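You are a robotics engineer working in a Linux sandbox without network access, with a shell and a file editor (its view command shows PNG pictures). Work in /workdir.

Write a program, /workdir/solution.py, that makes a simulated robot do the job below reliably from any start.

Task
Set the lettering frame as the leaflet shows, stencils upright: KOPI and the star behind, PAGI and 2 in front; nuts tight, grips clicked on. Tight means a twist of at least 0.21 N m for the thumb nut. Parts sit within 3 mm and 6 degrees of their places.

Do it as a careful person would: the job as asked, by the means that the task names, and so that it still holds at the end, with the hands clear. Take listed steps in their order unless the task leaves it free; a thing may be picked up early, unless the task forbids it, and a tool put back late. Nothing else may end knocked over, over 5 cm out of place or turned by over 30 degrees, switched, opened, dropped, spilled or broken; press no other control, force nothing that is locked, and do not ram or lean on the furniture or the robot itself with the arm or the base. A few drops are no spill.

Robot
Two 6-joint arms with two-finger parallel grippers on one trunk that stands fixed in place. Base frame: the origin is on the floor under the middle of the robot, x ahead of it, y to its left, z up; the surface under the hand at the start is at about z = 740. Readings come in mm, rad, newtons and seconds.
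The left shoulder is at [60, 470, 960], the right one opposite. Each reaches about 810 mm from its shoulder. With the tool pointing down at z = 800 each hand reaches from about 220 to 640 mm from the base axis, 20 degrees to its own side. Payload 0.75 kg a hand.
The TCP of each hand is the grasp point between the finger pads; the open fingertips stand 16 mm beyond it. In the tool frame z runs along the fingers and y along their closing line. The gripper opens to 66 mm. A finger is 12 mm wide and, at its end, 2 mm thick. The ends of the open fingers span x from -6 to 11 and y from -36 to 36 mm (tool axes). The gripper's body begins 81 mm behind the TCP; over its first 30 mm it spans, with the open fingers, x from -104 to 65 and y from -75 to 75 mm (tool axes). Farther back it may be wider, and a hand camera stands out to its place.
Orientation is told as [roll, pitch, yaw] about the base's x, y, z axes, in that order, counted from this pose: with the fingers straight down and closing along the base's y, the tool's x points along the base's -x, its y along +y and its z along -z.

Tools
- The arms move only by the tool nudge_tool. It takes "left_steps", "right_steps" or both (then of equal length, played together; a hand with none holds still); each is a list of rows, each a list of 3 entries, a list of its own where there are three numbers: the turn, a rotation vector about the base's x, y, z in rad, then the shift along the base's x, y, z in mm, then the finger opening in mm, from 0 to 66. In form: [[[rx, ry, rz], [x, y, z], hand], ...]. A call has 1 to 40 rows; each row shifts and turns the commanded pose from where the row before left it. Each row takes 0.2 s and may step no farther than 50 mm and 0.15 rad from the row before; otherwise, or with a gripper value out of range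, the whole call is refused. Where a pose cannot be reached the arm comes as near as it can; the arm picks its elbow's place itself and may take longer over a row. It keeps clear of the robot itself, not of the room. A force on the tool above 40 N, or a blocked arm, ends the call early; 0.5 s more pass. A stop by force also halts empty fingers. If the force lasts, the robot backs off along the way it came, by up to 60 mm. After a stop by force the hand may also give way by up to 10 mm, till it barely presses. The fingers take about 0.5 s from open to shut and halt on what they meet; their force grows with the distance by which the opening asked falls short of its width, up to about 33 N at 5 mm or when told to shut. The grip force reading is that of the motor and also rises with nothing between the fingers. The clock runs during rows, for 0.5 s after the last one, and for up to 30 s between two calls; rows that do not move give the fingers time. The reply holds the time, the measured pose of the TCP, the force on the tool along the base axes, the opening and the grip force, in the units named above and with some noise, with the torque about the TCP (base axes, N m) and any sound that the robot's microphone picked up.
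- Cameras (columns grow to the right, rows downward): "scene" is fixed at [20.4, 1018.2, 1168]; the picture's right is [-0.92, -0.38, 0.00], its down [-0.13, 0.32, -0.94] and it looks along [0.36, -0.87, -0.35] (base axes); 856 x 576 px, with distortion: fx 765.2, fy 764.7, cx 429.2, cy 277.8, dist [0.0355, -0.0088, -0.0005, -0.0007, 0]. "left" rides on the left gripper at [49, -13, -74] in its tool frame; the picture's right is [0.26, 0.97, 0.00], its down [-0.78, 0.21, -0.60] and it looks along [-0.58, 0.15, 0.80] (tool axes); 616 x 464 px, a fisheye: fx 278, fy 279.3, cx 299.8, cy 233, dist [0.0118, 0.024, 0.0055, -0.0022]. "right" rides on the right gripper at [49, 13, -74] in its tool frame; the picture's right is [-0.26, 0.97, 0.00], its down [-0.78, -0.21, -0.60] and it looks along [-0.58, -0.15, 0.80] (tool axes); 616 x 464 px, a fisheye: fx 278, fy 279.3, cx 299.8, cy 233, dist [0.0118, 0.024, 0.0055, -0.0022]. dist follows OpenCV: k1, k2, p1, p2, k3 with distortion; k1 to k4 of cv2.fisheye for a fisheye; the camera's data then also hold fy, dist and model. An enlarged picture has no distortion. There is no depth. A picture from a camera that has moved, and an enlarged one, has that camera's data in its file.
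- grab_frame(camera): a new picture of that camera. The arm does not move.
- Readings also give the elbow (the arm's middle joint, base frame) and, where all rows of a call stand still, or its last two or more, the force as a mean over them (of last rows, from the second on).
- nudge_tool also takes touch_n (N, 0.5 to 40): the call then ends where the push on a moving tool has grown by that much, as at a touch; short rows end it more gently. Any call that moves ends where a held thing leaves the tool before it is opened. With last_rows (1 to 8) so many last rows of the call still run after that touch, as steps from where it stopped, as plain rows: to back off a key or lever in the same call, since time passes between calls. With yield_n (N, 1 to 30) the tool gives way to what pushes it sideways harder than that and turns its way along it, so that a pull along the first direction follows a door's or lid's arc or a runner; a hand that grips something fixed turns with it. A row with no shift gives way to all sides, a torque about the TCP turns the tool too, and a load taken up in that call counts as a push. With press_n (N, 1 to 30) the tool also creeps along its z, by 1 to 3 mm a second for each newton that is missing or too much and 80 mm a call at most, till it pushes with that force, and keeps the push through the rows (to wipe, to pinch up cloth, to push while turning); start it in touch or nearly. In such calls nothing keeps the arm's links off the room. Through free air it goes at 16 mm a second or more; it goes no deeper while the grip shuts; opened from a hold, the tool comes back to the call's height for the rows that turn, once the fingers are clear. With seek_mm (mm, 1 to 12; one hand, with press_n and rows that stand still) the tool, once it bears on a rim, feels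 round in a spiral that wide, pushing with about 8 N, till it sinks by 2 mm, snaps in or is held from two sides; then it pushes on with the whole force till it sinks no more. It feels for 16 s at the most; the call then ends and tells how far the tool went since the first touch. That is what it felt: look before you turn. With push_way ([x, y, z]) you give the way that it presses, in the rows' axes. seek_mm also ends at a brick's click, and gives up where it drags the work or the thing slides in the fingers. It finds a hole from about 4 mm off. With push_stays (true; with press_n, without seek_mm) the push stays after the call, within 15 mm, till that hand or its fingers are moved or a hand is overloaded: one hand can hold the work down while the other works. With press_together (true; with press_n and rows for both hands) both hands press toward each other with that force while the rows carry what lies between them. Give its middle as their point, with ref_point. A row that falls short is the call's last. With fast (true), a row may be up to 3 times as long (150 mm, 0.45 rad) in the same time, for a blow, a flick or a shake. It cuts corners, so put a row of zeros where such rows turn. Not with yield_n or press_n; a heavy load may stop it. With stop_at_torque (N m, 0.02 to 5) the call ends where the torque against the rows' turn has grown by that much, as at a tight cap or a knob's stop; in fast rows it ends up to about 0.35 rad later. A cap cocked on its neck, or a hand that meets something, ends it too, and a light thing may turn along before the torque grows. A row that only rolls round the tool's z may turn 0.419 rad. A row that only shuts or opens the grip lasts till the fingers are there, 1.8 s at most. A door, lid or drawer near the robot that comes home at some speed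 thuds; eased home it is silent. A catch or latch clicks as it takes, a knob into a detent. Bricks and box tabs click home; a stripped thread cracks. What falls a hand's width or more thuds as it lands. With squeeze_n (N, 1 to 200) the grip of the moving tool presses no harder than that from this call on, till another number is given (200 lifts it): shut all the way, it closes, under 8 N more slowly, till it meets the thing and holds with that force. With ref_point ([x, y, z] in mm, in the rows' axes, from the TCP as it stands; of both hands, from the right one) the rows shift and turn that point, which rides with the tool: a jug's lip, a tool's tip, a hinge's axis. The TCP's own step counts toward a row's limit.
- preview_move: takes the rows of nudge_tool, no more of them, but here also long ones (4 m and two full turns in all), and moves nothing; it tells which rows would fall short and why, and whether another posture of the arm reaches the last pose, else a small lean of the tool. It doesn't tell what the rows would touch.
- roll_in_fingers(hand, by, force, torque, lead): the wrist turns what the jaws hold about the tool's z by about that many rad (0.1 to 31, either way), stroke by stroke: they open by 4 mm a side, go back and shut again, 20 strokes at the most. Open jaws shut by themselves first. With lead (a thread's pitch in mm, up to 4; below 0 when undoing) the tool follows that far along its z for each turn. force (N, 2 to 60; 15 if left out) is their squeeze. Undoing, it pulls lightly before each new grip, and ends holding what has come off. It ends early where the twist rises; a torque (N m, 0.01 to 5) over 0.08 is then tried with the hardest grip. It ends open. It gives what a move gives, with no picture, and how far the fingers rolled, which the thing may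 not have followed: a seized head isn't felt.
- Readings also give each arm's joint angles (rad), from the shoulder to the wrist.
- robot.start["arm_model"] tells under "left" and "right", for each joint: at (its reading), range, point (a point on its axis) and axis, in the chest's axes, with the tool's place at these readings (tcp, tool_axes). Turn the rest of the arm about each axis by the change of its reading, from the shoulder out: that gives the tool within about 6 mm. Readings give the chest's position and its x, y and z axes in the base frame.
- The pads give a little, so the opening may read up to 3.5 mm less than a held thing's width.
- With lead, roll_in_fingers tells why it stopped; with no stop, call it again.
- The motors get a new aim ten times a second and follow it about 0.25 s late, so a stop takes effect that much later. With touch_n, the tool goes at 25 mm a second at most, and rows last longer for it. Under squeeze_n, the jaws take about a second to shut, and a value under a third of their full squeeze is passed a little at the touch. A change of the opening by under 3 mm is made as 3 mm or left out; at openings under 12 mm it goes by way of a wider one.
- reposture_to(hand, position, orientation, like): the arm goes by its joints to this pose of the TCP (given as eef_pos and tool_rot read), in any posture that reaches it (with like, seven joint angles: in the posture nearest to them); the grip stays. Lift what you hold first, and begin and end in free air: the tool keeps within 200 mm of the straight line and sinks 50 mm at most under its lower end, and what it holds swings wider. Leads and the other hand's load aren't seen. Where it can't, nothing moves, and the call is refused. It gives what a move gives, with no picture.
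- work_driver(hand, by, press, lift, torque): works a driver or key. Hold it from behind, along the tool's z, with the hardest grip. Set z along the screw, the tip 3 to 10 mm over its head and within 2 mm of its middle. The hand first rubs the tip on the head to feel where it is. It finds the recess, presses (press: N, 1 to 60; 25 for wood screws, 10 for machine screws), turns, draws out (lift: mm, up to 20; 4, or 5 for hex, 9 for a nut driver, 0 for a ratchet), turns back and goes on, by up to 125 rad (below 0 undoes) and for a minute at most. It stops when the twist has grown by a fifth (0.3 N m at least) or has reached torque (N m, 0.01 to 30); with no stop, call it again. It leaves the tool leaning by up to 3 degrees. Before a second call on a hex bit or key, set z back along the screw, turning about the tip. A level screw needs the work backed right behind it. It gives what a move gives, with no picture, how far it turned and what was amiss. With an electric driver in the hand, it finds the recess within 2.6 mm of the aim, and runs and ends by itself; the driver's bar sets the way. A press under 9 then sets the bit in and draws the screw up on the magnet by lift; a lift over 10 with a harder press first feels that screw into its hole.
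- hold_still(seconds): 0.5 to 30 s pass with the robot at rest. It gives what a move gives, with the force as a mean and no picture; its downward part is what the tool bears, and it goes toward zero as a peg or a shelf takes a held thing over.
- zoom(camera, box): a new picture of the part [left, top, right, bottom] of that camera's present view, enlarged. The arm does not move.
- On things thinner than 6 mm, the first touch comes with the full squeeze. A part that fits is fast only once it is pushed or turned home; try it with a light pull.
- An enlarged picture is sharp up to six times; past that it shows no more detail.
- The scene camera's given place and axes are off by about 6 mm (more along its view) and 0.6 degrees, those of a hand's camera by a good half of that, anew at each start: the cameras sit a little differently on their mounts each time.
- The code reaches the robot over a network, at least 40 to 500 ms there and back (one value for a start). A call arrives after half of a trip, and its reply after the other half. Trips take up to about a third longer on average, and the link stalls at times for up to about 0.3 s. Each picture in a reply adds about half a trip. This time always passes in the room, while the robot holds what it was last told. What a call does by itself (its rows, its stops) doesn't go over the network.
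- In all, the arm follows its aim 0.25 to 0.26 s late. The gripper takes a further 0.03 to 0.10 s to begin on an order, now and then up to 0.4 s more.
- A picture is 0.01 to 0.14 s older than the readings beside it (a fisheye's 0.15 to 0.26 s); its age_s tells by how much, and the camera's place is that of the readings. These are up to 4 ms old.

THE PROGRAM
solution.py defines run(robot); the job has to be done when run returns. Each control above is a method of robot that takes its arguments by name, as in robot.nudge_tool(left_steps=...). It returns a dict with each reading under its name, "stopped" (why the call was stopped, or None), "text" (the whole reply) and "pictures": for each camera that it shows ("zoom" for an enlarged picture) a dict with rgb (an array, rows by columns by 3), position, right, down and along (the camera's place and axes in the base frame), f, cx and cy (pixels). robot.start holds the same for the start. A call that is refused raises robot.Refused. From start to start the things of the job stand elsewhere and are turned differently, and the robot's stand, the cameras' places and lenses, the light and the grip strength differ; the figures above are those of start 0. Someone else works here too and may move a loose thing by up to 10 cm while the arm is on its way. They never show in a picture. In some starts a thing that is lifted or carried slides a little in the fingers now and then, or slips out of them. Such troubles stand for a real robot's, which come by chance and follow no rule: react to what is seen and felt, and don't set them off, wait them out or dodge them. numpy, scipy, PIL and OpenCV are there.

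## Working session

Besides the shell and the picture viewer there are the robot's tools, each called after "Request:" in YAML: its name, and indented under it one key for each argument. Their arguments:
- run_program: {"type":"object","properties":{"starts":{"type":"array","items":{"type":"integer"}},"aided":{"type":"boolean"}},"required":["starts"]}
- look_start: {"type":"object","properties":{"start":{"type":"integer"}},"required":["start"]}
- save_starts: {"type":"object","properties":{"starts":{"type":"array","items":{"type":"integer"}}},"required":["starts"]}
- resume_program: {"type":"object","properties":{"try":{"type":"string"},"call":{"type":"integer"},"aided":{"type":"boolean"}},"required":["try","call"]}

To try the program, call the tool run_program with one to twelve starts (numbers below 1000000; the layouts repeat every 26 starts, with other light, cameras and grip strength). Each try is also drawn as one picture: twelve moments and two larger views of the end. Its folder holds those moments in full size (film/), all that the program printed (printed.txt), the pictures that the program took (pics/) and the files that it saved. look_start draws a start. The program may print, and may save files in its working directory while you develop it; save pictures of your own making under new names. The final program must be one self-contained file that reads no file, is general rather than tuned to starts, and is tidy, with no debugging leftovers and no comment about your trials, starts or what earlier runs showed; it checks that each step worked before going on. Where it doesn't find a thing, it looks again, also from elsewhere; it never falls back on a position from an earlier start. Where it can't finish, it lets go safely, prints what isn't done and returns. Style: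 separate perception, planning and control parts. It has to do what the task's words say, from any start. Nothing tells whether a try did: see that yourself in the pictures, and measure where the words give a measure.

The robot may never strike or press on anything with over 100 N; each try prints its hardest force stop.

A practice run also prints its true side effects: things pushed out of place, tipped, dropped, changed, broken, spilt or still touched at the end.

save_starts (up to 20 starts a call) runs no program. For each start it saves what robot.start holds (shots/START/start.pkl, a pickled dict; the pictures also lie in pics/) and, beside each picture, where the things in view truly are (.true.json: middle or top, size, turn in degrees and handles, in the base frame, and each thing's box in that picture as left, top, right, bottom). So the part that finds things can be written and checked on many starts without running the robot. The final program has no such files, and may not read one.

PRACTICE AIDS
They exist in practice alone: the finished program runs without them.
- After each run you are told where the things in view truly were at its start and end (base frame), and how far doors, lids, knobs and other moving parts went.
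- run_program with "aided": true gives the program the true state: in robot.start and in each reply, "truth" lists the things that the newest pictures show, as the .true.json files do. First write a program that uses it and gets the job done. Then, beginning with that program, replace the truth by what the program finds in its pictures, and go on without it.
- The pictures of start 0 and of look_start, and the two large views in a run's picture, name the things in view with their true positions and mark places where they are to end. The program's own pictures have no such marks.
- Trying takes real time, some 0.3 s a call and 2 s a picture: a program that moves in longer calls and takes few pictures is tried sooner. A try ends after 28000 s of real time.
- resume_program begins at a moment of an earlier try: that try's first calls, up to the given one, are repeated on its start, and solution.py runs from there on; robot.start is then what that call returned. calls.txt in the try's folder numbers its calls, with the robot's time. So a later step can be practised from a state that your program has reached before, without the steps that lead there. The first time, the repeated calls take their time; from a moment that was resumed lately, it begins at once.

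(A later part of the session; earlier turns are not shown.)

```bash
cd /workdir && ls && wc -l src/*.py dev/*.py && cat src/a_geometry.py src/b_models.py
```

```text
dev
pics
runs
shots
solution.py
src
start0
   202 src/a_geometry.py
   169 src/b_models.py
   246 src/c_track.py
    94 src/d_calibration.py
   273 src/d_find.py
   120 src/d_sight.py
    96 src/e_kinematics.py
   148 src/f_room.py
   161 src/g_plan.py
   146 src/h_arm.py
   135 src/i_work.py
    78 src/j_job.py
    62 dev/bundle.py
    70 dev/cam.py
    28 dev/errs.py
    14 dev/exp1.py
    10 dev/exp2.py
     5 dev/exp3.py
    19 dev/fing.py
    49 dev/fingfit.py
    27 dev/head0.py
    21 dev/head1.py
    30 dev/head2.py
    41 dev/kinfit.py
    12 dev/lag.py
     9 dev/lag2.py
    89 dev/lib.py
    16 dev/mont.py
     4 dev/show.py
    10 dev/t1.py
    20 dev/t10.py
    11 dev/t11.py
    40 dev/t12.py
    13 dev/t2.py
     8 dev/t3.py
    21 dev/t4.py
    17 dev/t5.py
    26 dev/t6.py
    11 dev/t7.py
    16 dev/t8.py
    19 dev/t9.py
    12 dev/tail.py
  2598 total
"""Sets the lettering frame: ten stencils, the clamp plate, four thumb nuts, two lifting grips.

The file has five parts: geometry, part models, perception, planning, control and, last, the job.
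Lengths are in mm, angles in rad; poses are 4 x 4 matrices in the robot's base frame.
"""
import contextlib
import copy
import itertools

import cv2
import numpy as np
from scipy import ndimage
from scipy.optimize import linear_sum_assignment
from scipy.spatial import ConvexHull
from scipy.spatial.transform import Rotation

# =====================================================================================
# Geometry
# =====================================================================================

X, Y, Z = np.eye(3)
DEG = np.pi / 180


def unit(v):
    v = np.asarray(v, float)
    return v / (np.linalg.norm(v, axis=-1, keepdims=True) + 1e-12)


def norm(v):
    return float(np.linalg.norm(v))


def wrap(angle, period=2 * np.pi):
    return (angle + period / 2) % period - period / 2


def turn(vector):
    """Rotation matrix of a rotation vector."""
    return cv2.Rodrigues(np.asarray(vector, float).copy())[0]


def turn_vector(matrix):
    return Rotation.from_matrix(matrix).as_rotvec()


def pose(position=(0, 0, 0), rotation=None):
    T = np.eye(4)
    T[:3, 3] = position
    if rotation is not None:
        T[:3, :3] = rotation
    return T


def flat_pose(x, y, z, yaw=0.0):
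    return pose((x, y, z), turn(Z * yaw))


def inverse(T):
    return pose(-T[:3, :3].T @ T[:3, 3], T[:3, :3].T)


def apply(T, points):
    return np.asarray(points, float) @ T[:3, :3].T + T[:3, 3]


def moved(T, step):
    """T shifted by step[:3] and turned about its own origin by step[3:], both along base axes."""
    step = np.asarray(step, float)
    return pose(T[:3, 3] + step[:3], turn(step[3:]) @ T[:3, :3] if len(step) > 3 else T[:3, :3])


def gap(A, B):
    """The step that takes pose B to pose A."""
    return np.r_[A[:3, 3] - B[:3, 3], turn_vector(A[:3, :3] @ B[:3, :3].T)]


def swung(T, centre, vector):
    """T turned about a point."""
    R = turn(vector)
    return pose(centre + R @ (T[:3, 3] - centre), R @ T[:3, :3])


def yaw_of(T):
    return float(np.arctan2(T[1, 0] - T[0, 1], T[0, 0] + T[1, 1]))


def tilt_of(T):
    return float(np.arccos(np.clip(T[2, 2], -1, 1)))


def heading(angle):
    return np.array([np.cos(angle), np.sin(angle), 0.0])


def spread(shift, angle):
    """Information matrix of a pose whose shift and turn have these standard deviations."""
    return np.diag(1 / np.r_[np.ones(3) * shift, np.ones(3) * angle] ** 2)


class Solid:
    """A convex polyhedron with one paint on top and another on its steep faces."""

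    def __init__(self, points, paint, side=None):
        hull = ConvexHull(np.asarray(points, float))
        _, first, face_of = np.unique(np.round(hull.equations, 4) + 0.0, axis=0,
                                      return_index=True, return_inverse=True)
        face_of = face_of.ravel()
        self.planes = hull.equations[first]
        self.corners = hull.points[hull.vertices]
        self.paints = np.where(self.planes[:, 2] > 0.5, paint, paint if side is None else side)
        self.edges = []
        for i, (triangle, neighbours) in enumerate(zip(hull.simplices, hull.neighbors)):
            for k, j in enumerate(neighbours):
                if i < j and face_of[i] != face_of[j]:
                    a, b = hull.points[np.delete(triangle, k)]
                    self.edges.append((a, b, face_of[i], face_of[j]))


class Shape:
    """Convex solids in one frame, with points strewn along their edges."""

    def __init__(self, solids, spacing=3.0):
        self.solids = solids
        self.corners = np.vstack([s.corners for s in solids])
        self.middle = (self.corners.min(0) + self.corners.max(0)) / 2
        self.radius = np.linalg.norm(self.corners - self.middle, axis=1).max()
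        rows = []
        for s in solids:
            for a, b, f, g in s.edges:
                length = norm(b - a)
                if length < 1.9:
                    continue
                count = max(1, int(round(length / (spacing if length < 320 else 3 * spacing))))
                for t in (np.arange(count) + 0.5) / count:
                    rows.append(np.r_[a + t * (b - a), (b - a) / length, s.planes[f, :3],
                                      s.planes[g, :3], s.paints[f], s.paints[g]])
        rows = np.array(rows)
        self.points, self.tangents = rows[:, 0:3], rows[:, 3:6]
        self.normals = rows[:, 6:12].reshape(-1, 2, 3)
        self.paints = rows[:, 12:].astype(int)

    def cast(self, origin, rays):
        """Distance and paint of the first face that each ray meets (shape axes)."""
        depth, paint = np.full(len(rays), np.inf), np.zeros(len(rays), int)
        for s in self.solids:
            middle = (s.corners.min(0) + s.corners.max(0)) / 2 - origin
            radius2 = ((s.corners - origin - middle) ** 2).sum(1).max()
            near = np.flatnonzero(middle @ middle - np.maximum(rays @ middle, 0) ** 2 <= radius2)
            if not len(near):
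                continue
            slope = rays[near] @ s.planes[:, :3].T
            slope[slope == 0] = 1e-9
            t = -(s.planes[:, :3] @ origin + s.planes[:, 3]) / slope
            entry = np.where(slope < 0, t, -np.inf)
            face = entry.argmax(1)
            first = entry[np.arange(len(near)), face]
            hit = (first < np.where(slope > 0, t, np.inf).min(1)) & (first > 0) & (first < depth[near])
            depth[near[hit]], paint[near[hit]] = first[hit], s.paints[face[hit]]
        return depth, paint


def box(xs, ys, zs, paint, side=None, bevel=0.0):
    """A cuboid; the bevel takes off its upper edges."""
    (x0, x1), (y0, y1), (z0, z1) = sorted(xs), sorted(ys), sorted(zs)
    bx, by = np.ones(2) * bevel
    points = list(itertools.product((x0, x1), (y0, y1), (z0, z1 - max(bx, by))))
    points += list(itertools.product((x0 + bx, x1 - bx), (y0 + by, y1 - by), (z1,)))
    return Solid(np.unique(points, axis=0), paint, side)


def lathe(profile, paint, side=None, centre=(0, 0), facets=16):
    """A faceted solid of revolution about z; the profile lists (radius to the corners, height)."""
    angles = (np.arange(facets) + 0.5) * 2 * np.pi / facets
    return Solid([(centre[0] + r * np.cos(a), centre[1] + r * np.sin(a), z)
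                  for r, z in profile for a in angles], paint, side)


class Body:
    """A shape at a pose."""

    def __init__(self, shape, T, name=""):
        self.shape, self.T, self.name = shape, T, name

    @property
    def at(self):
        return self.T[:3, 3]


def cast(bodies, origin, rays):
    """Distance, paint and body index of what each ray meets first."""
    depth = np.full(len(rays), np.inf)
    paint, owner = np.zeros(len(rays), int), np.full(len(rays), -1)
    for index, body in enumerate(bodies):
        middle = apply(body.T, body.shape.middle) - origin
        near = np.flatnonzero(middle @ middle - np.maximum(rays @ middle, 0) ** 2 <= body.shape.radius ** 2)
        if len(near):
            d, p = body.shape.cast(apply(inverse(body.T), origin), rays[near] @ body.T[:3, :3])
            closer = d < depth[near]
            chosen = near[closer]
            depth[chosen], paint[chosen], owner[chosen] = d[closer], p[closer], index
    return depth, paint, owner


# =====================================================================================
# Part models
# =====================================================================================

UNKNOWN, BOARD, TABLE, METAL, GREY, GREY_SIDE, BLUE, WOOD, RED, BLACK, FINGER, BORE = range(12)
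# How each paint looks under white light: log brightness, log red / blue, log red / green.
LOOKS = np.array([[np.nan] * 3, [4.75, 0.34, 0.12], [4.45, -0.05, -0.12], [4.95, 0, 0], [5.2, 0.05, 0.01],
                  [4.75, 0.05, 0.01], [3.75, -0.88, -0.42], [4.55, 0.55, 0.3], [4.3, 1.15, 1.05],
                  [3.85, -0.02, -0.01], [3.65, 0, 0], [3.1, -0.02, -0.01]])

TABLE_Z, BOARD_Z = 740.0, 752.0
FRAME_TOP, LEDGE, EAR_TOP = 13.0, 6.0, 10.5           # above the board
STUD_X, STUD_Y, STUD_TOP = 66.0, 132.0, 44.0
PIN_Y, PIN_TOP = 172.0, 21.0
ROW_X, PITCH = 39.0, 44.45
BOARD_X, BOARD_Y = (-195.0, 135.0), (-450.0, 450.0)   # in the frame's axes
TABLE_EDGE = -235.0


def frame_shape():
    """Origin under the frame's middle; x points from the FRONT label to the back row."""
    solids = []
    for s in (1, -1):
        solids += [box((-90, 90), (s * 109.5, s * 150), (0, FRAME_TOP), METAL, UNKNOWN, 2),
                   box((s * 65.5, s * 90), (-113, 113), (0, FRAME_TOP), METAL, UNKNOWN, 2),
                   box((-20, 20), (s * 149, s * 190), (0, EAR_TOP), METAL, UNKNOWN, 0.6),
                   box((s * 60, s * 66), (-110, 110), (0, LEDGE), METAL, UNKNOWN),
                   lathe([(4, EAR_TOP), (4, PIN_TOP - 3), (2, PIN_TOP)], UNKNOWN, centre=(0, s * PIN_Y), facets=8)]
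        solids += [lathe([(4.2, FRAME_TOP), (4.2, STUD_TOP)], UNKNOWN, centre=(t * STUD_X, s * STUD_Y), facets=8)
                   for t in (1, -1)]
        solids += [box((-66, 66), (s * y - 1.5, s * y + 1.5), (0, FRAME_TOP), METAL, UNKNOWN, (0, 1.4))
                   for y in (PITCH / 2, PITCH * 1.5)]
    solids += [box((-12.5, 12.5), (-113, 113), (0, FRAME_TOP), METAL, UNKNOWN, 2),
               box((-18, 18), (-110, 110), (0, LEDGE), METAL, UNKNOWN),
               box((-85, -71), (-45, 45), (FRAME_TOP, FRAME_TOP + 0.2), RED)]
    return Shape(solids, 5.0)


def bench_shape():
    """The board and the table under it, in the frame's axes."""
    return Shape([box(BOARD_X, BOARD_Y, (TABLE_Z - BOARD_Z, 0), BOARD),
                  box((TABLE_EDGE, 330), (-800, 700), (-40, TABLE_Z - BOARD_Z), TABLE, UNKNOWN)], 4.0)


def stencil_shape():
    """Origin at the middle; x points to the top of the letter."""
    solids = [box((-22, 22), (-16, 16), (-8, -4.7), BLUE)]
    for s in (1, -1):
        solids += [box((s * 21.5, s * 26), (-20, 20), (-6, 8), GREY, GREY_SIDE),
                   box((-26, 26), (s * 15.5, s * 20), (-6, 8), GREY, GREY_SIDE)]
    return Shape(solids, 4.0)


def plate_shape():
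    """Origin at the middle; the axes are the frame's when the plate is on."""
    solids = [box((-16.5, 16.5), (-107, 107), (-4.3, 5), WOOD)]
    for s in (1, -1):
        solids += [box((-90, 90), (s * 106, s * 150), (-4.3, 5), WOOD),
                   box((s * 61.5, s * 90), (-107, 107), (-4.3, 5), WOOD)]
        solids += [lathe([(4.6, 4), (4.6, 5.1)], BORE, centre=(t * STUD_X, s * STUD_Y), facets=8) for t in (1, -1)]
    return Shape(solids, 5.0)


def nut_shape():
    """Origin at the middle, hub down; flats face x and y."""
    return Shape([lathe([(14.85, -2.6), (14.85, 8)], BLACK, facets=8), lathe([(9, -8), (9, -2)], BLACK),
                  lathe([(4, -8.1), (4, 8.1)], BORE, facets=8)], 2.5)


def knob_shape():
    """A lifting grip: origin at the middle, socket down."""
    return Shape([lathe([(11, -20), (11, -7.5)], RED),
                  lathe([(11, -8), (14, 4), (14, 15), (10, 20)], RED)], 3.0)


SIGNS = "KOPI*AG2R7"
# The stencils' floors from above, in cells of 1.5 mm, in the order of SIGNS.
SIGN_PICTURES = """
................... ................... ................... ................... ...................
..+++++....+++++... ................... ..+++++++++++...... ........+++........ ...................
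.######+..######+.. ....+++++++++++.... .+############+.... .......+###+....... ...................
.######+..######... ...#############... .###############+.. .......+###+....... ...................
.######+.+######... ..###############.. .################.. .......#####....... .........+.........
.######+.######+... .+#######+#######+. .+######++#######+. .......#####....... ........+#+........
.######+.######.... .+######...######+. .#######...######+. .......#####....... ........+#+........
.######++#####+.... .+######...######+. .#######...#######. .......#####....... ........###........
.######+######+.... .+######...######+. .#######...#######. .......#####....... .......+###+.......
.#############..... .+######...######+. .#######...######+. .......#####....... .......#####.......
.############+..... .#######...#######. .#######+++######+. .......#####....... ++###############++
.############+..... .#######...#######. .################+. .......#####....... .+###############+.
.#############..... .#######...#######. .###############+.. .......#####....... ...+###########+...
.#############..... .#######...#######. .##############+... .......#####....... ....+#########+....
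.#############+.... .#######...#######. .########+++++..... .......#####....... .....+#######+.....
.######++######.... .+######...######+. .#######........... .......#####....... .....+#######+.....
.######+.######.... .+######...######+. .#######........... .......#####....... .....#########.....
.######+.######+... .+######...######+. .#######........... .......#####....... ....+####+####+....
.######+.+######... .+######...######+. .+######........... .......#####....... ....+##+...+##+....
.######+..######... .+#######+#######+. .+######........... .......#####....... ....++.......++....
.+#####+..+#####+.. ..###############.. .+######........... .......#####....... ....+.........+....
.++++++...+#####+.. ...#############... .+++++++........... .......+###+....... ...................
.+++++++...#####+.. ....+++++++++++.... ..++++++........... .......+###+....... ...................
................... ................... ................... ........+++........ ...................
................... ................... ................... ................... ...................

................... ................... ................... ................... ...................
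.....+++++++++..... ......+++++........ .......++++........ ..+++++++++++...... ..+++++++++++++++..
....###########.... ...++#########+.... ....+#########+.... .+#############+... ..###############+.
....###########.... ..+#############... ...#############... .###############+.. ..###############+.
....###########.... ..##############+.. ..+##############.. .################+. ..###############+.
....###########.... .+######+++######.. ..#######+#######+. .#######+++######+. ..++++++++#######+.
...+#####+#####+... .#######...######+. .+######...######+. .#######...######+. ..........#######..
...+#####+#####+... .#######...######+. .+######...######+. .#######...######+. .........#######+..
...+#####.#####+... .#######...+#####+. .+######...######+. .#######...######+. ........+#######...
...######.######... .#######........... .+######...######+. .#######+++######+. ........#######+...
...######.######... .#######..+++++++.. .....++...+######.. .###############+.. .......+######+....
...######.######... .#######.########+. .........+######+.. .##############+... .......#######.....
...#####+.+#####... .#######.########+. .........#######... .##############+... ......#######+.....
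..+#####+.+#####+.. .#######.+#######+. ........#######.... .#######++#######.. ......#######......
..+#####+.+#####+.. .#######..+######+. ......+#######..... .#######..+######+. .....#######+......
..+#####...#####+.. .#######...######+. .....+#######...... .#######..+######+. .....#######.......
..+######+######+.. .#######...######+. ....+######+....... .#######..+######+. ....+######+.......
..###############.. .#######...######+. ...+######+........ .+######..+######+. ....#######........
..###############.. .+######...######+. ..+######+......... .+######..+######+. ...+#######........
..###############.. .+######++#######+. ..#######++++###+.. .+######..+######+. ...+######+........
..#####+...+#####.. ..++++++++#######+. ..###############+. .+######..+#####++. ...+++###+.........
..+++++.....+++++.. ...+++++++##+++#++. ..+++++++++######+. ..++++++..+####+++. ....++++++.........
..+++++.....+++++.. ....+++####+...#++. ..+++++++++++###+.. ..++++++..+####++.. ...+++++++.........
................... ................... ................... ................... ...................
................... ................... ................... ................... ..#................
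"""
GLYPHS = dict(zip(SIGNS, (np.array([[".+#".index(mark) / 2 for mark in line.split()[k]] for line in block.splitlines()])
                          for block in SIGN_PICTURES.strip().split("\n\n") for k in range(5))))

# Cross-sections of a finger: z, then its corners in x and y. The pad lies in the plane y = 0.
FINGER_LAYERS = [(16, [(-1.6, 0.1), (8.4, 0.1), (8.1, 2), (-1.6, 2)]),
                 (-20, [(-14.4, 3.5), (13, 2), (15.5, 17.5), (-19, 17)]),
                 (-40, [(-30, 2), (25, 2), (25, 25), (-30, 25)]),
                 (-78, [(-28, 3), (20, 3), (20, 27), (-28, 27)])]


def finger_shape(s, layers):
    """The finger on the tool's side s of y."""
    rings = [[(x, s * y, z) for x, y in corners] for z, corners in layers]
    return Shape([Solid(a + b, FINGER) for a, b in zip(rings, rings[1:])], 1.5)


FRAME, BENCH, STENCIL, PLATE, NUT, KNOB = (frame_shape(), bench_shape(), stencil_shape(), plate_shape(),
                                           nut_shape(), knob_shape())
STENCIL_WALLS = Shape(STENCIL.solids[1:])
FINGERTIPS = {s: finger_shape(s, FINGER_LAYERS[:2]) for s in (1, -1)}
FINGER_ROOTS = {s: finger_shape(s, FINGER_LAYERS[1:]) for s in (1, -1)}
PALM = Shape([box((-45, 30), (-80, 80), (-110, -72), FINGER)], 20.0)


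def hand_bodies(tool, opening):
    """What a hand's camera sees of the hand; the two fingertips come first."""
    return [Body(shapes[s], tool @ pose((0, s * opening / 2, 0)))
            for shapes in (FINGERTIPS, FINGER_ROOTS) for s in (1, -1)] + [Body(PALM, tool)]


# The rest of the hand, in the tool's axes: rail and motor, camera, and the bracket opposite it.
HAND_BLOCKS = [box((-30, 30), (-75, 75), (-115, -78), FINGER), box((-36, 36), (-45, 45), (-230, -110), FINGER),
               box((25, 65), (-36, 36), (-125, -81), FINGER), box((-104, -25), (-30, 30), (-140, -90), FINGER)]
# Room that is kept free: the robot's stand, and in the frame's axes the leaflet and the table's right end.
STAND = Shape([box((0, 182), (-620, 620), (770, 836), UNKNOWN)], 200)
SURROUNDS = Shape([Solid([(x, y, z) for y in (-350, 350) for x, z in ((148, -12), (300, 250), (450, 250), (450, -12))],
                         UNKNOWN), box((-150, 200), (-800, -480), (-12, 60), UNKNOWN)], 200)
```

```bash
cd /workdir && cat src/c_track.py src/d_calibration.py
```

```text
# =====================================================================================
# Perception: pictures and model fitting
# =====================================================================================

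LOOK_NOISE = np.array([0.45, 0.1, 0.06])


class View:
    """A picture with its camera's lens and pose (axes: right, down, along)."""

    def __init__(self, picture):
        self.rgb = np.ascontiguousarray(picture["rgb"])
        u, _, v = np.linalg.svd(np.array([picture[k] for k in ("right", "down", "along")], float).T)
        self.told = pose(picture["position"], u @ v)
        self.T = self.told.copy()
        self.focal = np.array([picture["f"], picture.get("fy", picture["f"])], float)
        self.centre = np.array([picture["cx"], picture["cy"]], float)
        self.fisheye = picture.get("model") == "fisheye"
        self.k = np.array(picture.get("dist", np.zeros(4)), float)
        self.colour = self.rgb.astype(np.float32)
        red, green, blue = cv2.split(np.log(cv2.GaussianBlur(self.colour, (0, 0), 0.8) + 8))
        self.looks = cv2.merge([(red + green + blue) / 3, red - blue, red - green])
        self.carried, self._blurred = [], (0, self.looks)

    @property
    def at(self):
        return self.T[:3, 3]

    @property
    def hand(self):
        """The bodies that ride with the camera."""
        return [Body(b.shape, self.T @ b.T, b.name) for b in self.carried]

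    def blurred(self, sigma):
        if self._blurred[0] != sigma:
            self._blurred = sigma, cv2.GaussianBlur(self.looks, (0, 0), sigma)
        return self._blurred[1]

    def _bend(self, t2):
        k = self.k
        if self.fisheye:
            return 1 + t2 * (k[0] + t2 * (k[1] + t2 * (k[2] + t2 * k[3])))
        return 1 + t2 * (k[0] + t2 * k[1])

    def project(self, points):
        q = (np.asarray(points, float) - self.at) @ self.T[:3, :3]
        r = np.hypot(q[..., 0], q[..., 1]) + 1e-9
        t = np.arctan2(r, q[..., 2])
        t = np.minimum(t, 1.5) if self.fisheye else np.tan(np.minimum(t, 1.05))
        return q[..., :2] * (t * self._bend(t * t) / r)[..., None] * self.focal + self.centre

    def rays(self, pixels):
        q = (np.asarray(pixels, float) - self.centre) / self.focal
        bent = np.linalg.norm(q, axis=-1) + 1e-9
        t = bent
        for _ in range(6):
            t = bent / self._bend(t * t)
        t = t if self.fisheye else np.arctan(t)
        return np.concatenate([q * (np.sin(t) / bent)[..., None], np.cos(t)[..., None]], -1) @ self.T[:3, :3].T

    def on_level(self, pixels, z):
        """Where the rays through these pixels meet the level z."""
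        rays = self.rays(pixels)
        return self.at + rays * ((z - self.at[2]) / np.minimum(rays[..., 2], -1e-3))[..., None]

    def inside(self, pixels, margin=4):
        height, width = self.rgb.shape[:2]
        ok = ((pixels > margin) & (pixels < (width - 1 - margin, height - 1 - margin))).all(-1)
        if self.fisheye:
            ok &= np.linalg.norm(pixels - (width / 2, height / 2), axis=-1) < 0.49 * width - margin
        return ok

    @staticmethod
    def sample(image, pixels):
        flat = np.asarray(pixels, np.float32).reshape(-1, 2)
        count = len(flat)
        flat = np.resize(flat, (count // 1024 + 1, 1024, 2))
        values = cv2.remap(image, flat, None, cv2.INTER_LINEAR, borderMode=cv2.BORDER_REPLICATE)
        return values.reshape((-1,) + image.shape[2:])[:count].reshape(np.shape(pixels)[:-1] + image.shape[2:])

    def visible(self, points, bodies, slack=1.5):
        """Whether the points are in the picture and nothing of the bodies or the hand hides them."""
        offsets = points - self.at
        depth = cast(list(bodies) + self.hand, self.at, unit(offsets))[0]
        return self.inside(self.project(points)) & (depth > np.linalg.norm(offsets, axis=1) - slack)


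class Outline:
    """Points at which a body's paint should end against another paint in one view."""

    def __init__(self, view, body, scene, limit=500, behind=UNKNOWN, clear=3.0):
        self.view, self.body = view, body
        shape, R = body.shape, body.T[:3, :3]
        points = apply(body.T, shape.points)
        facing = np.einsum("ijk,ik->ij", shape.normals, unit(view.at - points) @ R)
        paint = np.where(facing[:, 0] > facing[:, 1], shape.paints[:, 0], shape.paints[:, 1])
        front = facing > 0
        crease = front.all(1) & (shape.paints.max(1) == GREY_SIDE) & (shape.paints.min(1) == GREY)
        keep = np.flatnonzero(((front[:, 0] != front[:, 1]) & (paint != UNKNOWN) | crease)
                              & view.inside(view.project(points)))
        if len(keep) > 3 * limit:
            keep = keep[np.linspace(0, len(keep) - 1, 3 * limit).astype(int)]
        points, paint, crease = points[keep], np.where(crease, GREY, paint)[keep], crease[keep]
        tangents = shape.tangents[keep] @ R.T
        outward = np.where(crease[:, None], shape.normals[keep].sum(1) * (1, 1, 0), shape.normals[keep].sum(1)) @ R.T
        pixels = view.project(points)
        along = view.project(points + tangents * 0.2) - pixels
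        normals = unit(along)[:, ::-1] * (1, -1)
        sign = np.sign(((view.project(points + outward * 0.2) - pixels) * normals).sum(1))
        normals *= sign[:, None]
        bodies = [body] + [b for b in list(scene) + view.hand if b is not body]
        probes = pixels + normals * np.array([-0.7, 1.2, clear])[:, None, None]
        depth, found, owner = (a.reshape(3, -1) for a in cast(bodies, view.at, view.rays(probes.reshape(-1, 2))))
        distance = np.linalg.norm(points - view.at, axis=1)
        found = np.where(owner < 0, behind, found)
        good = (owner[0] == 0) & (depth[0] > distance - 2.5) & (found[1] == found[2]) & (found[1] != paint)
        good &= (depth[1] > distance - 3) & (owner[1] == owner[2]) & (np.linalg.norm(along, axis=1) > 0.02)
        good &= ~((owner[1] == 0) & (found[1] == GREY))
        step = (LOOKS[found[1]] - LOOKS[paint]) / LOOK_NOISE
        size = np.linalg.norm(step, axis=1)
        good &= np.nan_to_num(size) > 0.8
        good = np.flatnonzero(good)
        if len(good) > limit:
            good = good[np.linspace(0, len(good) - 1, limit).astype(int)]
        self.local = shape.points[keep][good]
        self.normals = normals[good]
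        self.weights = (step[good] / size[good, None] / LOOK_NOISE).astype(np.float32)
        self.contrast = size[good]
        self.targets, self.found = pixels[good], np.zeros(len(good), bool)

    def __len__(self):
        return len(self.local)

    def pixels(self):
        return self.view.project(apply(self.body.T, self.local))

    def _profiles(self, image, pixels, offsets):
        across = self.normals[:, None, :] * offsets[None, :, None]
        along = self.normals[:, None, ::-1] * (1.3, -1.3)
        return sum(self.view.sample(image, pixels[:, None] + across + k * along) for k in (-1, 0, 1)) / 3

    def search(self, reach):
        """Finds the expected step of colour within so many pixels across each point."""
        if not len(self):
            return
        pixels, rows = self.pixels(), np.arange(len(self))
        offsets = np.arange(-reach - 1.5, reach + 1.6, 0.5)
        values = np.einsum("ijk,ik->ij", self._profiles(self.view.looks, pixels, offsets), self.weights)
        steps = (values[:, 6:] - values[:, :-6]) / self.contrast[:, None]
        offsets = offsets[3:-3]
        sharp = values[:, 4:-2] - values[:, 2:-4]
        peak = np.zeros(steps.shape, bool)
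        peak[:, 1:-1] = (sharp[:, 1:-1] >= sharp[:, :-2]) & (sharp[:, 1:-1] > sharp[:, 2:])
        merit = np.where(peak, np.minimum(steps, 0.8) * (1 - 0.5 * (offsets / reach) ** 2), 0)
        best = merit.argmax(1)
        self.found = (merit[rows, best] > 0) & (steps[rows, best] > 0.2)
        self.targets = pixels + self.normals * offsets[best, None]
        # The edge lies where the colours of its two sides are mixed half and half.
        fine = np.arange(-2.0, 2.1, 0.5)
        colours = self._profiles(self.view.colour, self.targets, fine)
        first, change = colours[:, 0], colours[:, -1] - colours[:, 0]
        share = np.einsum("ijk,ik->ij", colours - first[:, None], change) / ((change ** 2).sum(1)[:, None] + 1e-6)
        area = (np.clip(share, 0, 1).sum(1) - 0.5) * 0.5
        self.targets += self.normals * np.clip(2.0 - area, -1, 1)[:, None]

    def misses(self):
        return ((self.pixels() - self.targets) * self.normals).sum(1)

    def slopes(self):
        """The points and how their misses change as they move."""
        points = apply(self.body.T, self.local)
        shifted = self.view.project(points + 0.1 * np.eye(3)[:, None]) - self.view.project(points)
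        return points, (shifted * self.normals).sum(2).T / 0.1

    def agreement(self, tolerance=1.3):
        """How many of the points have their edge."""
        return int((self.found & (np.abs(self.misses()) < tolerance)).sum()) if len(self) else 0


def fit(pairs, free, scene, reaches=(8, 4, 2.5), **outline_options):
    """Moves views and bodies till the outlines of the (view, body) pairs lie on the pictures' edges.

    free lists (thing, expected pose, information matrix) for each thing that may move.
    Returns the outlines and the covariance of each free thing's pose.
    """
    things = [thing for thing, _, _ in free]
    slot = {id(thing): slice(6 * i, 6 * i + 6) for i, thing in enumerate(things)}
    outlines = []
    for turn_number, reach in enumerate(reaches):
        if turn_number == 0 or reaches[turn_number - 1] > 3:
            outlines = [Outline(view, body, scene, **outline_options) for view, body in pairs]
        for outline in outlines:
            outline.search(reach)
        for scale in np.geomspace(reach * 0.7, max(reach * 0.2, 0.6), 4):
            H, g = np.zeros((6 * len(free),) * 2), np.zeros(6 * len(free))
            for thing, prior, information in free:
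                s = slot[id(thing)]
                H[s, s] += information
                g[s] += information @ gap(thing.T, prior)
            for outline in filter(len, outlines):
                miss = outline.misses()
                points, slopes = outline.slopes()
                weight = outline.found / (1 + (miss / scale) ** 2) ** 2 / max(scale, 1.2) ** 2
                J = np.zeros((len(miss), len(g)))
                for thing, sign in ((outline.body, 1), (outline.view, -1)):
                    if id(thing) in slot:
                        J[:, slot[id(thing)]] = sign * np.c_[slopes, np.cross(points - thing.at, slopes)]
                H += J.T @ (J * weight[:, None])
                g += J.T @ (miss * weight)
            step = -np.linalg.solve(H, g)
            for thing in things:
                thing.T = moved(thing.T, step[slot[id(thing)]])
    covariance = np.linalg.inv(H)
    return outlines, [covariance[slot[id(thing)], slot[id(thing)]] for thing in things]


def agreement(outlines, tolerance=1.3):
    """The share of outline points that have their edge, and their number."""
    count = sum(o.agreement(tolerance) for o in outlines)
    return count / max(sum(map(len, outlines)), 1), count


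def edge_scores(outlines, pixel_sets, blur):
    """For each trial placing of the outlines' points, how much of the expected steps is there."""
    view = outlines[0].view
    looks = view.blurred(blur / 2)
    normals = np.vstack([o.normals for o in outlines]) * blur
    weights = np.vstack([o.weights / o.contrast[:, None] for o in outlines])
    steps = view.sample(looks, pixel_sets + normals) - view.sample(looks, pixel_sets - normals)
    return (np.clip((steps * weights).sum(-1), -0.2, 0.7) * view.inside(pixel_sets)).mean(-1)


def aim_view(view, bodies, scene, angle, rolls=(0,)):
    """Coarse search for a view's orientation within this angle."""
    outlines = [o for o in (Outline(view, b, scene, 300 // len(bodies) + 40) for b in bodies) if len(o)]
    if not outlines:
        return
    points = np.vstack([apply(o.body.T, o.local) for o in outlines]) - view.at
    blur = max(2.5, angle * view.focal[0] / 8)
    grid = np.arange(-angle, angle + 1e-6, blur / view.focal[0])
    trials = np.array(list(itertools.product(grid, grid, rolls))) @ view.T[:3, :3].T
    pixels = view.project(np.einsum("nj,tjk->tnk", points, Rotation.from_rotvec(trials).as_matrix()) + view.at)
    scores = edge_scores(outlines, pixels, blur) * (1 - 0.1 * (trials ** 2).sum(1) / angle ** 2)
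    view.T = moved(view.T, np.r_[0, 0, 0, trials[scores.argmax()]])


# =====================================================================================
# Perception: where the hands truly are
# =====================================================================================

HANDS = ("left", "right")
ARM_SPREAD = np.repeat([2 * DEG, 2 * DEG, 0.7 * DEG, 0.7 * DEG, 6, 0.3 * DEG, 5, 0.6 * DEG], 3)
VIEW_NOISE = np.linalg.inv(spread(0.3, 0.1 * DEG))


def cross_matrix(v):
    return np.cross(np.eye(3), v)


def carried_over(lever):
    """Turns a step of one point of a rigid body into the step of the point at this lever."""
    return np.block([[np.eye(3), -cross_matrix(lever)], [np.zeros((3, 3)), np.eye(3)]])


class Calibration:
    """A Kalman filter for the errors in the motors' readings, and for the frame's place.

    Each arm has joint offsets (6), joint sag (6), a step of its foot (6) and a step of its
    camera on the mount (6). The frame's x, y and yaw come last.
    """

    def __init__(self, chains, mounts):
        self.chains, self.told_mounts = chains, mounts
        self.slots = {hand: slice(24 * i, 24 * i + 24) for i, hand in enumerate(HANDS)}
        self.state = np.zeros(51)
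        self.covariance = np.diag(np.r_[ARM_SPREAD, ARM_SPREAD, 40, 40, 10 * DEG] ** 2)

    @property
    def frame(self):
        return flat_pose(*self.state[48:50], BOARD_Z, self.state[50])

    def foot(self, hand):
        x = self.state[self.slots[hand]]
        return moved(swung(np.eye(4), self.chains[hand].shoulder, x[15:18]), x[12:15])

    def mount(self, hand):
        return moved(self.told_mounts[hand], self.state[self.slots[hand]][18:])

    def joint_errors(self, hand, jacobian):
        x = self.state[self.slots[hand]]
        return x[:6] - x[6:12] * jacobian[2] / 500

    def tool(self, hand, reading):
        """The true pose of a tool whose pose reads like this."""
        chain = self.chains[hand]
        q = chain.solve(reading)
        nominal, jacobian = chain.forward(q)
        return self.foot(hand) @ chain.forward(q + self.joint_errors(hand, jacobian))[0] @ inverse(nominal) @ reading

    def reading(self, hand, tool):
        """How the pose reads when the tool truly is here."""
        reading = tool
        for _ in range(3):
            reading = moved(reading, gap(tool, self.tool(hand, reading)))
        return reading

    def camera(self, hand, reading):
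        """The camera's true pose, and how it moves against the frame with the filter's state."""
        chain, tool = self.chains[hand], self.tool(hand, reading)
        T = tool @ self.mount(hand)
        q, foot = chain.solve(reading), self.foot(hand)
        jacobian = chain.forward(q)[1]
        joints = (carried_over(T[:3, 3] - tool[:3, 3]) @ np.kron(np.eye(2), foot[:3, :3])
                  @ chain.forward(q + self.joint_errors(hand, jacobian))[1])
        slopes = np.zeros((6, 51))
        slopes[:, self.slots[hand]] = np.c_[joints, -joints * jacobian[2] / 500,
                                            carried_over(T[:3, 3] - apply(foot, chain.shoulder)),
                                            np.kron(np.eye(2), tool[:3, :3])]
        slopes[:, 48:] = -carried_over(T[:3, 3] - self.frame[:3, 3])[:, [0, 1, 5]]
        return T, slopes

    def mount_slopes(self, hand):
        return np.eye(51)[self.slots[hand]][18:]

    def doubt(self, slopes):
        return slopes @ self.covariance @ slopes.T + VIEW_NOISE

    def learn(self, slopes, step, remaining):
        """Takes in that a picture moved a pose by this step and left it with this covariance."""
        doubt = self.doubt(slopes)
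        gain = self.covariance @ slopes.T @ np.linalg.inv(doubt)
        self.state += gain @ step
        self.covariance -= gain @ (doubt - remaining) @ gain.T

    def fix_frame(self):
        """From now on the frame stays where it is, and the arms are placed against it."""
        columns = self.covariance[:, 48:].copy()
        self.covariance -= columns @ np.linalg.solve(columns[48:], columns.T)
```

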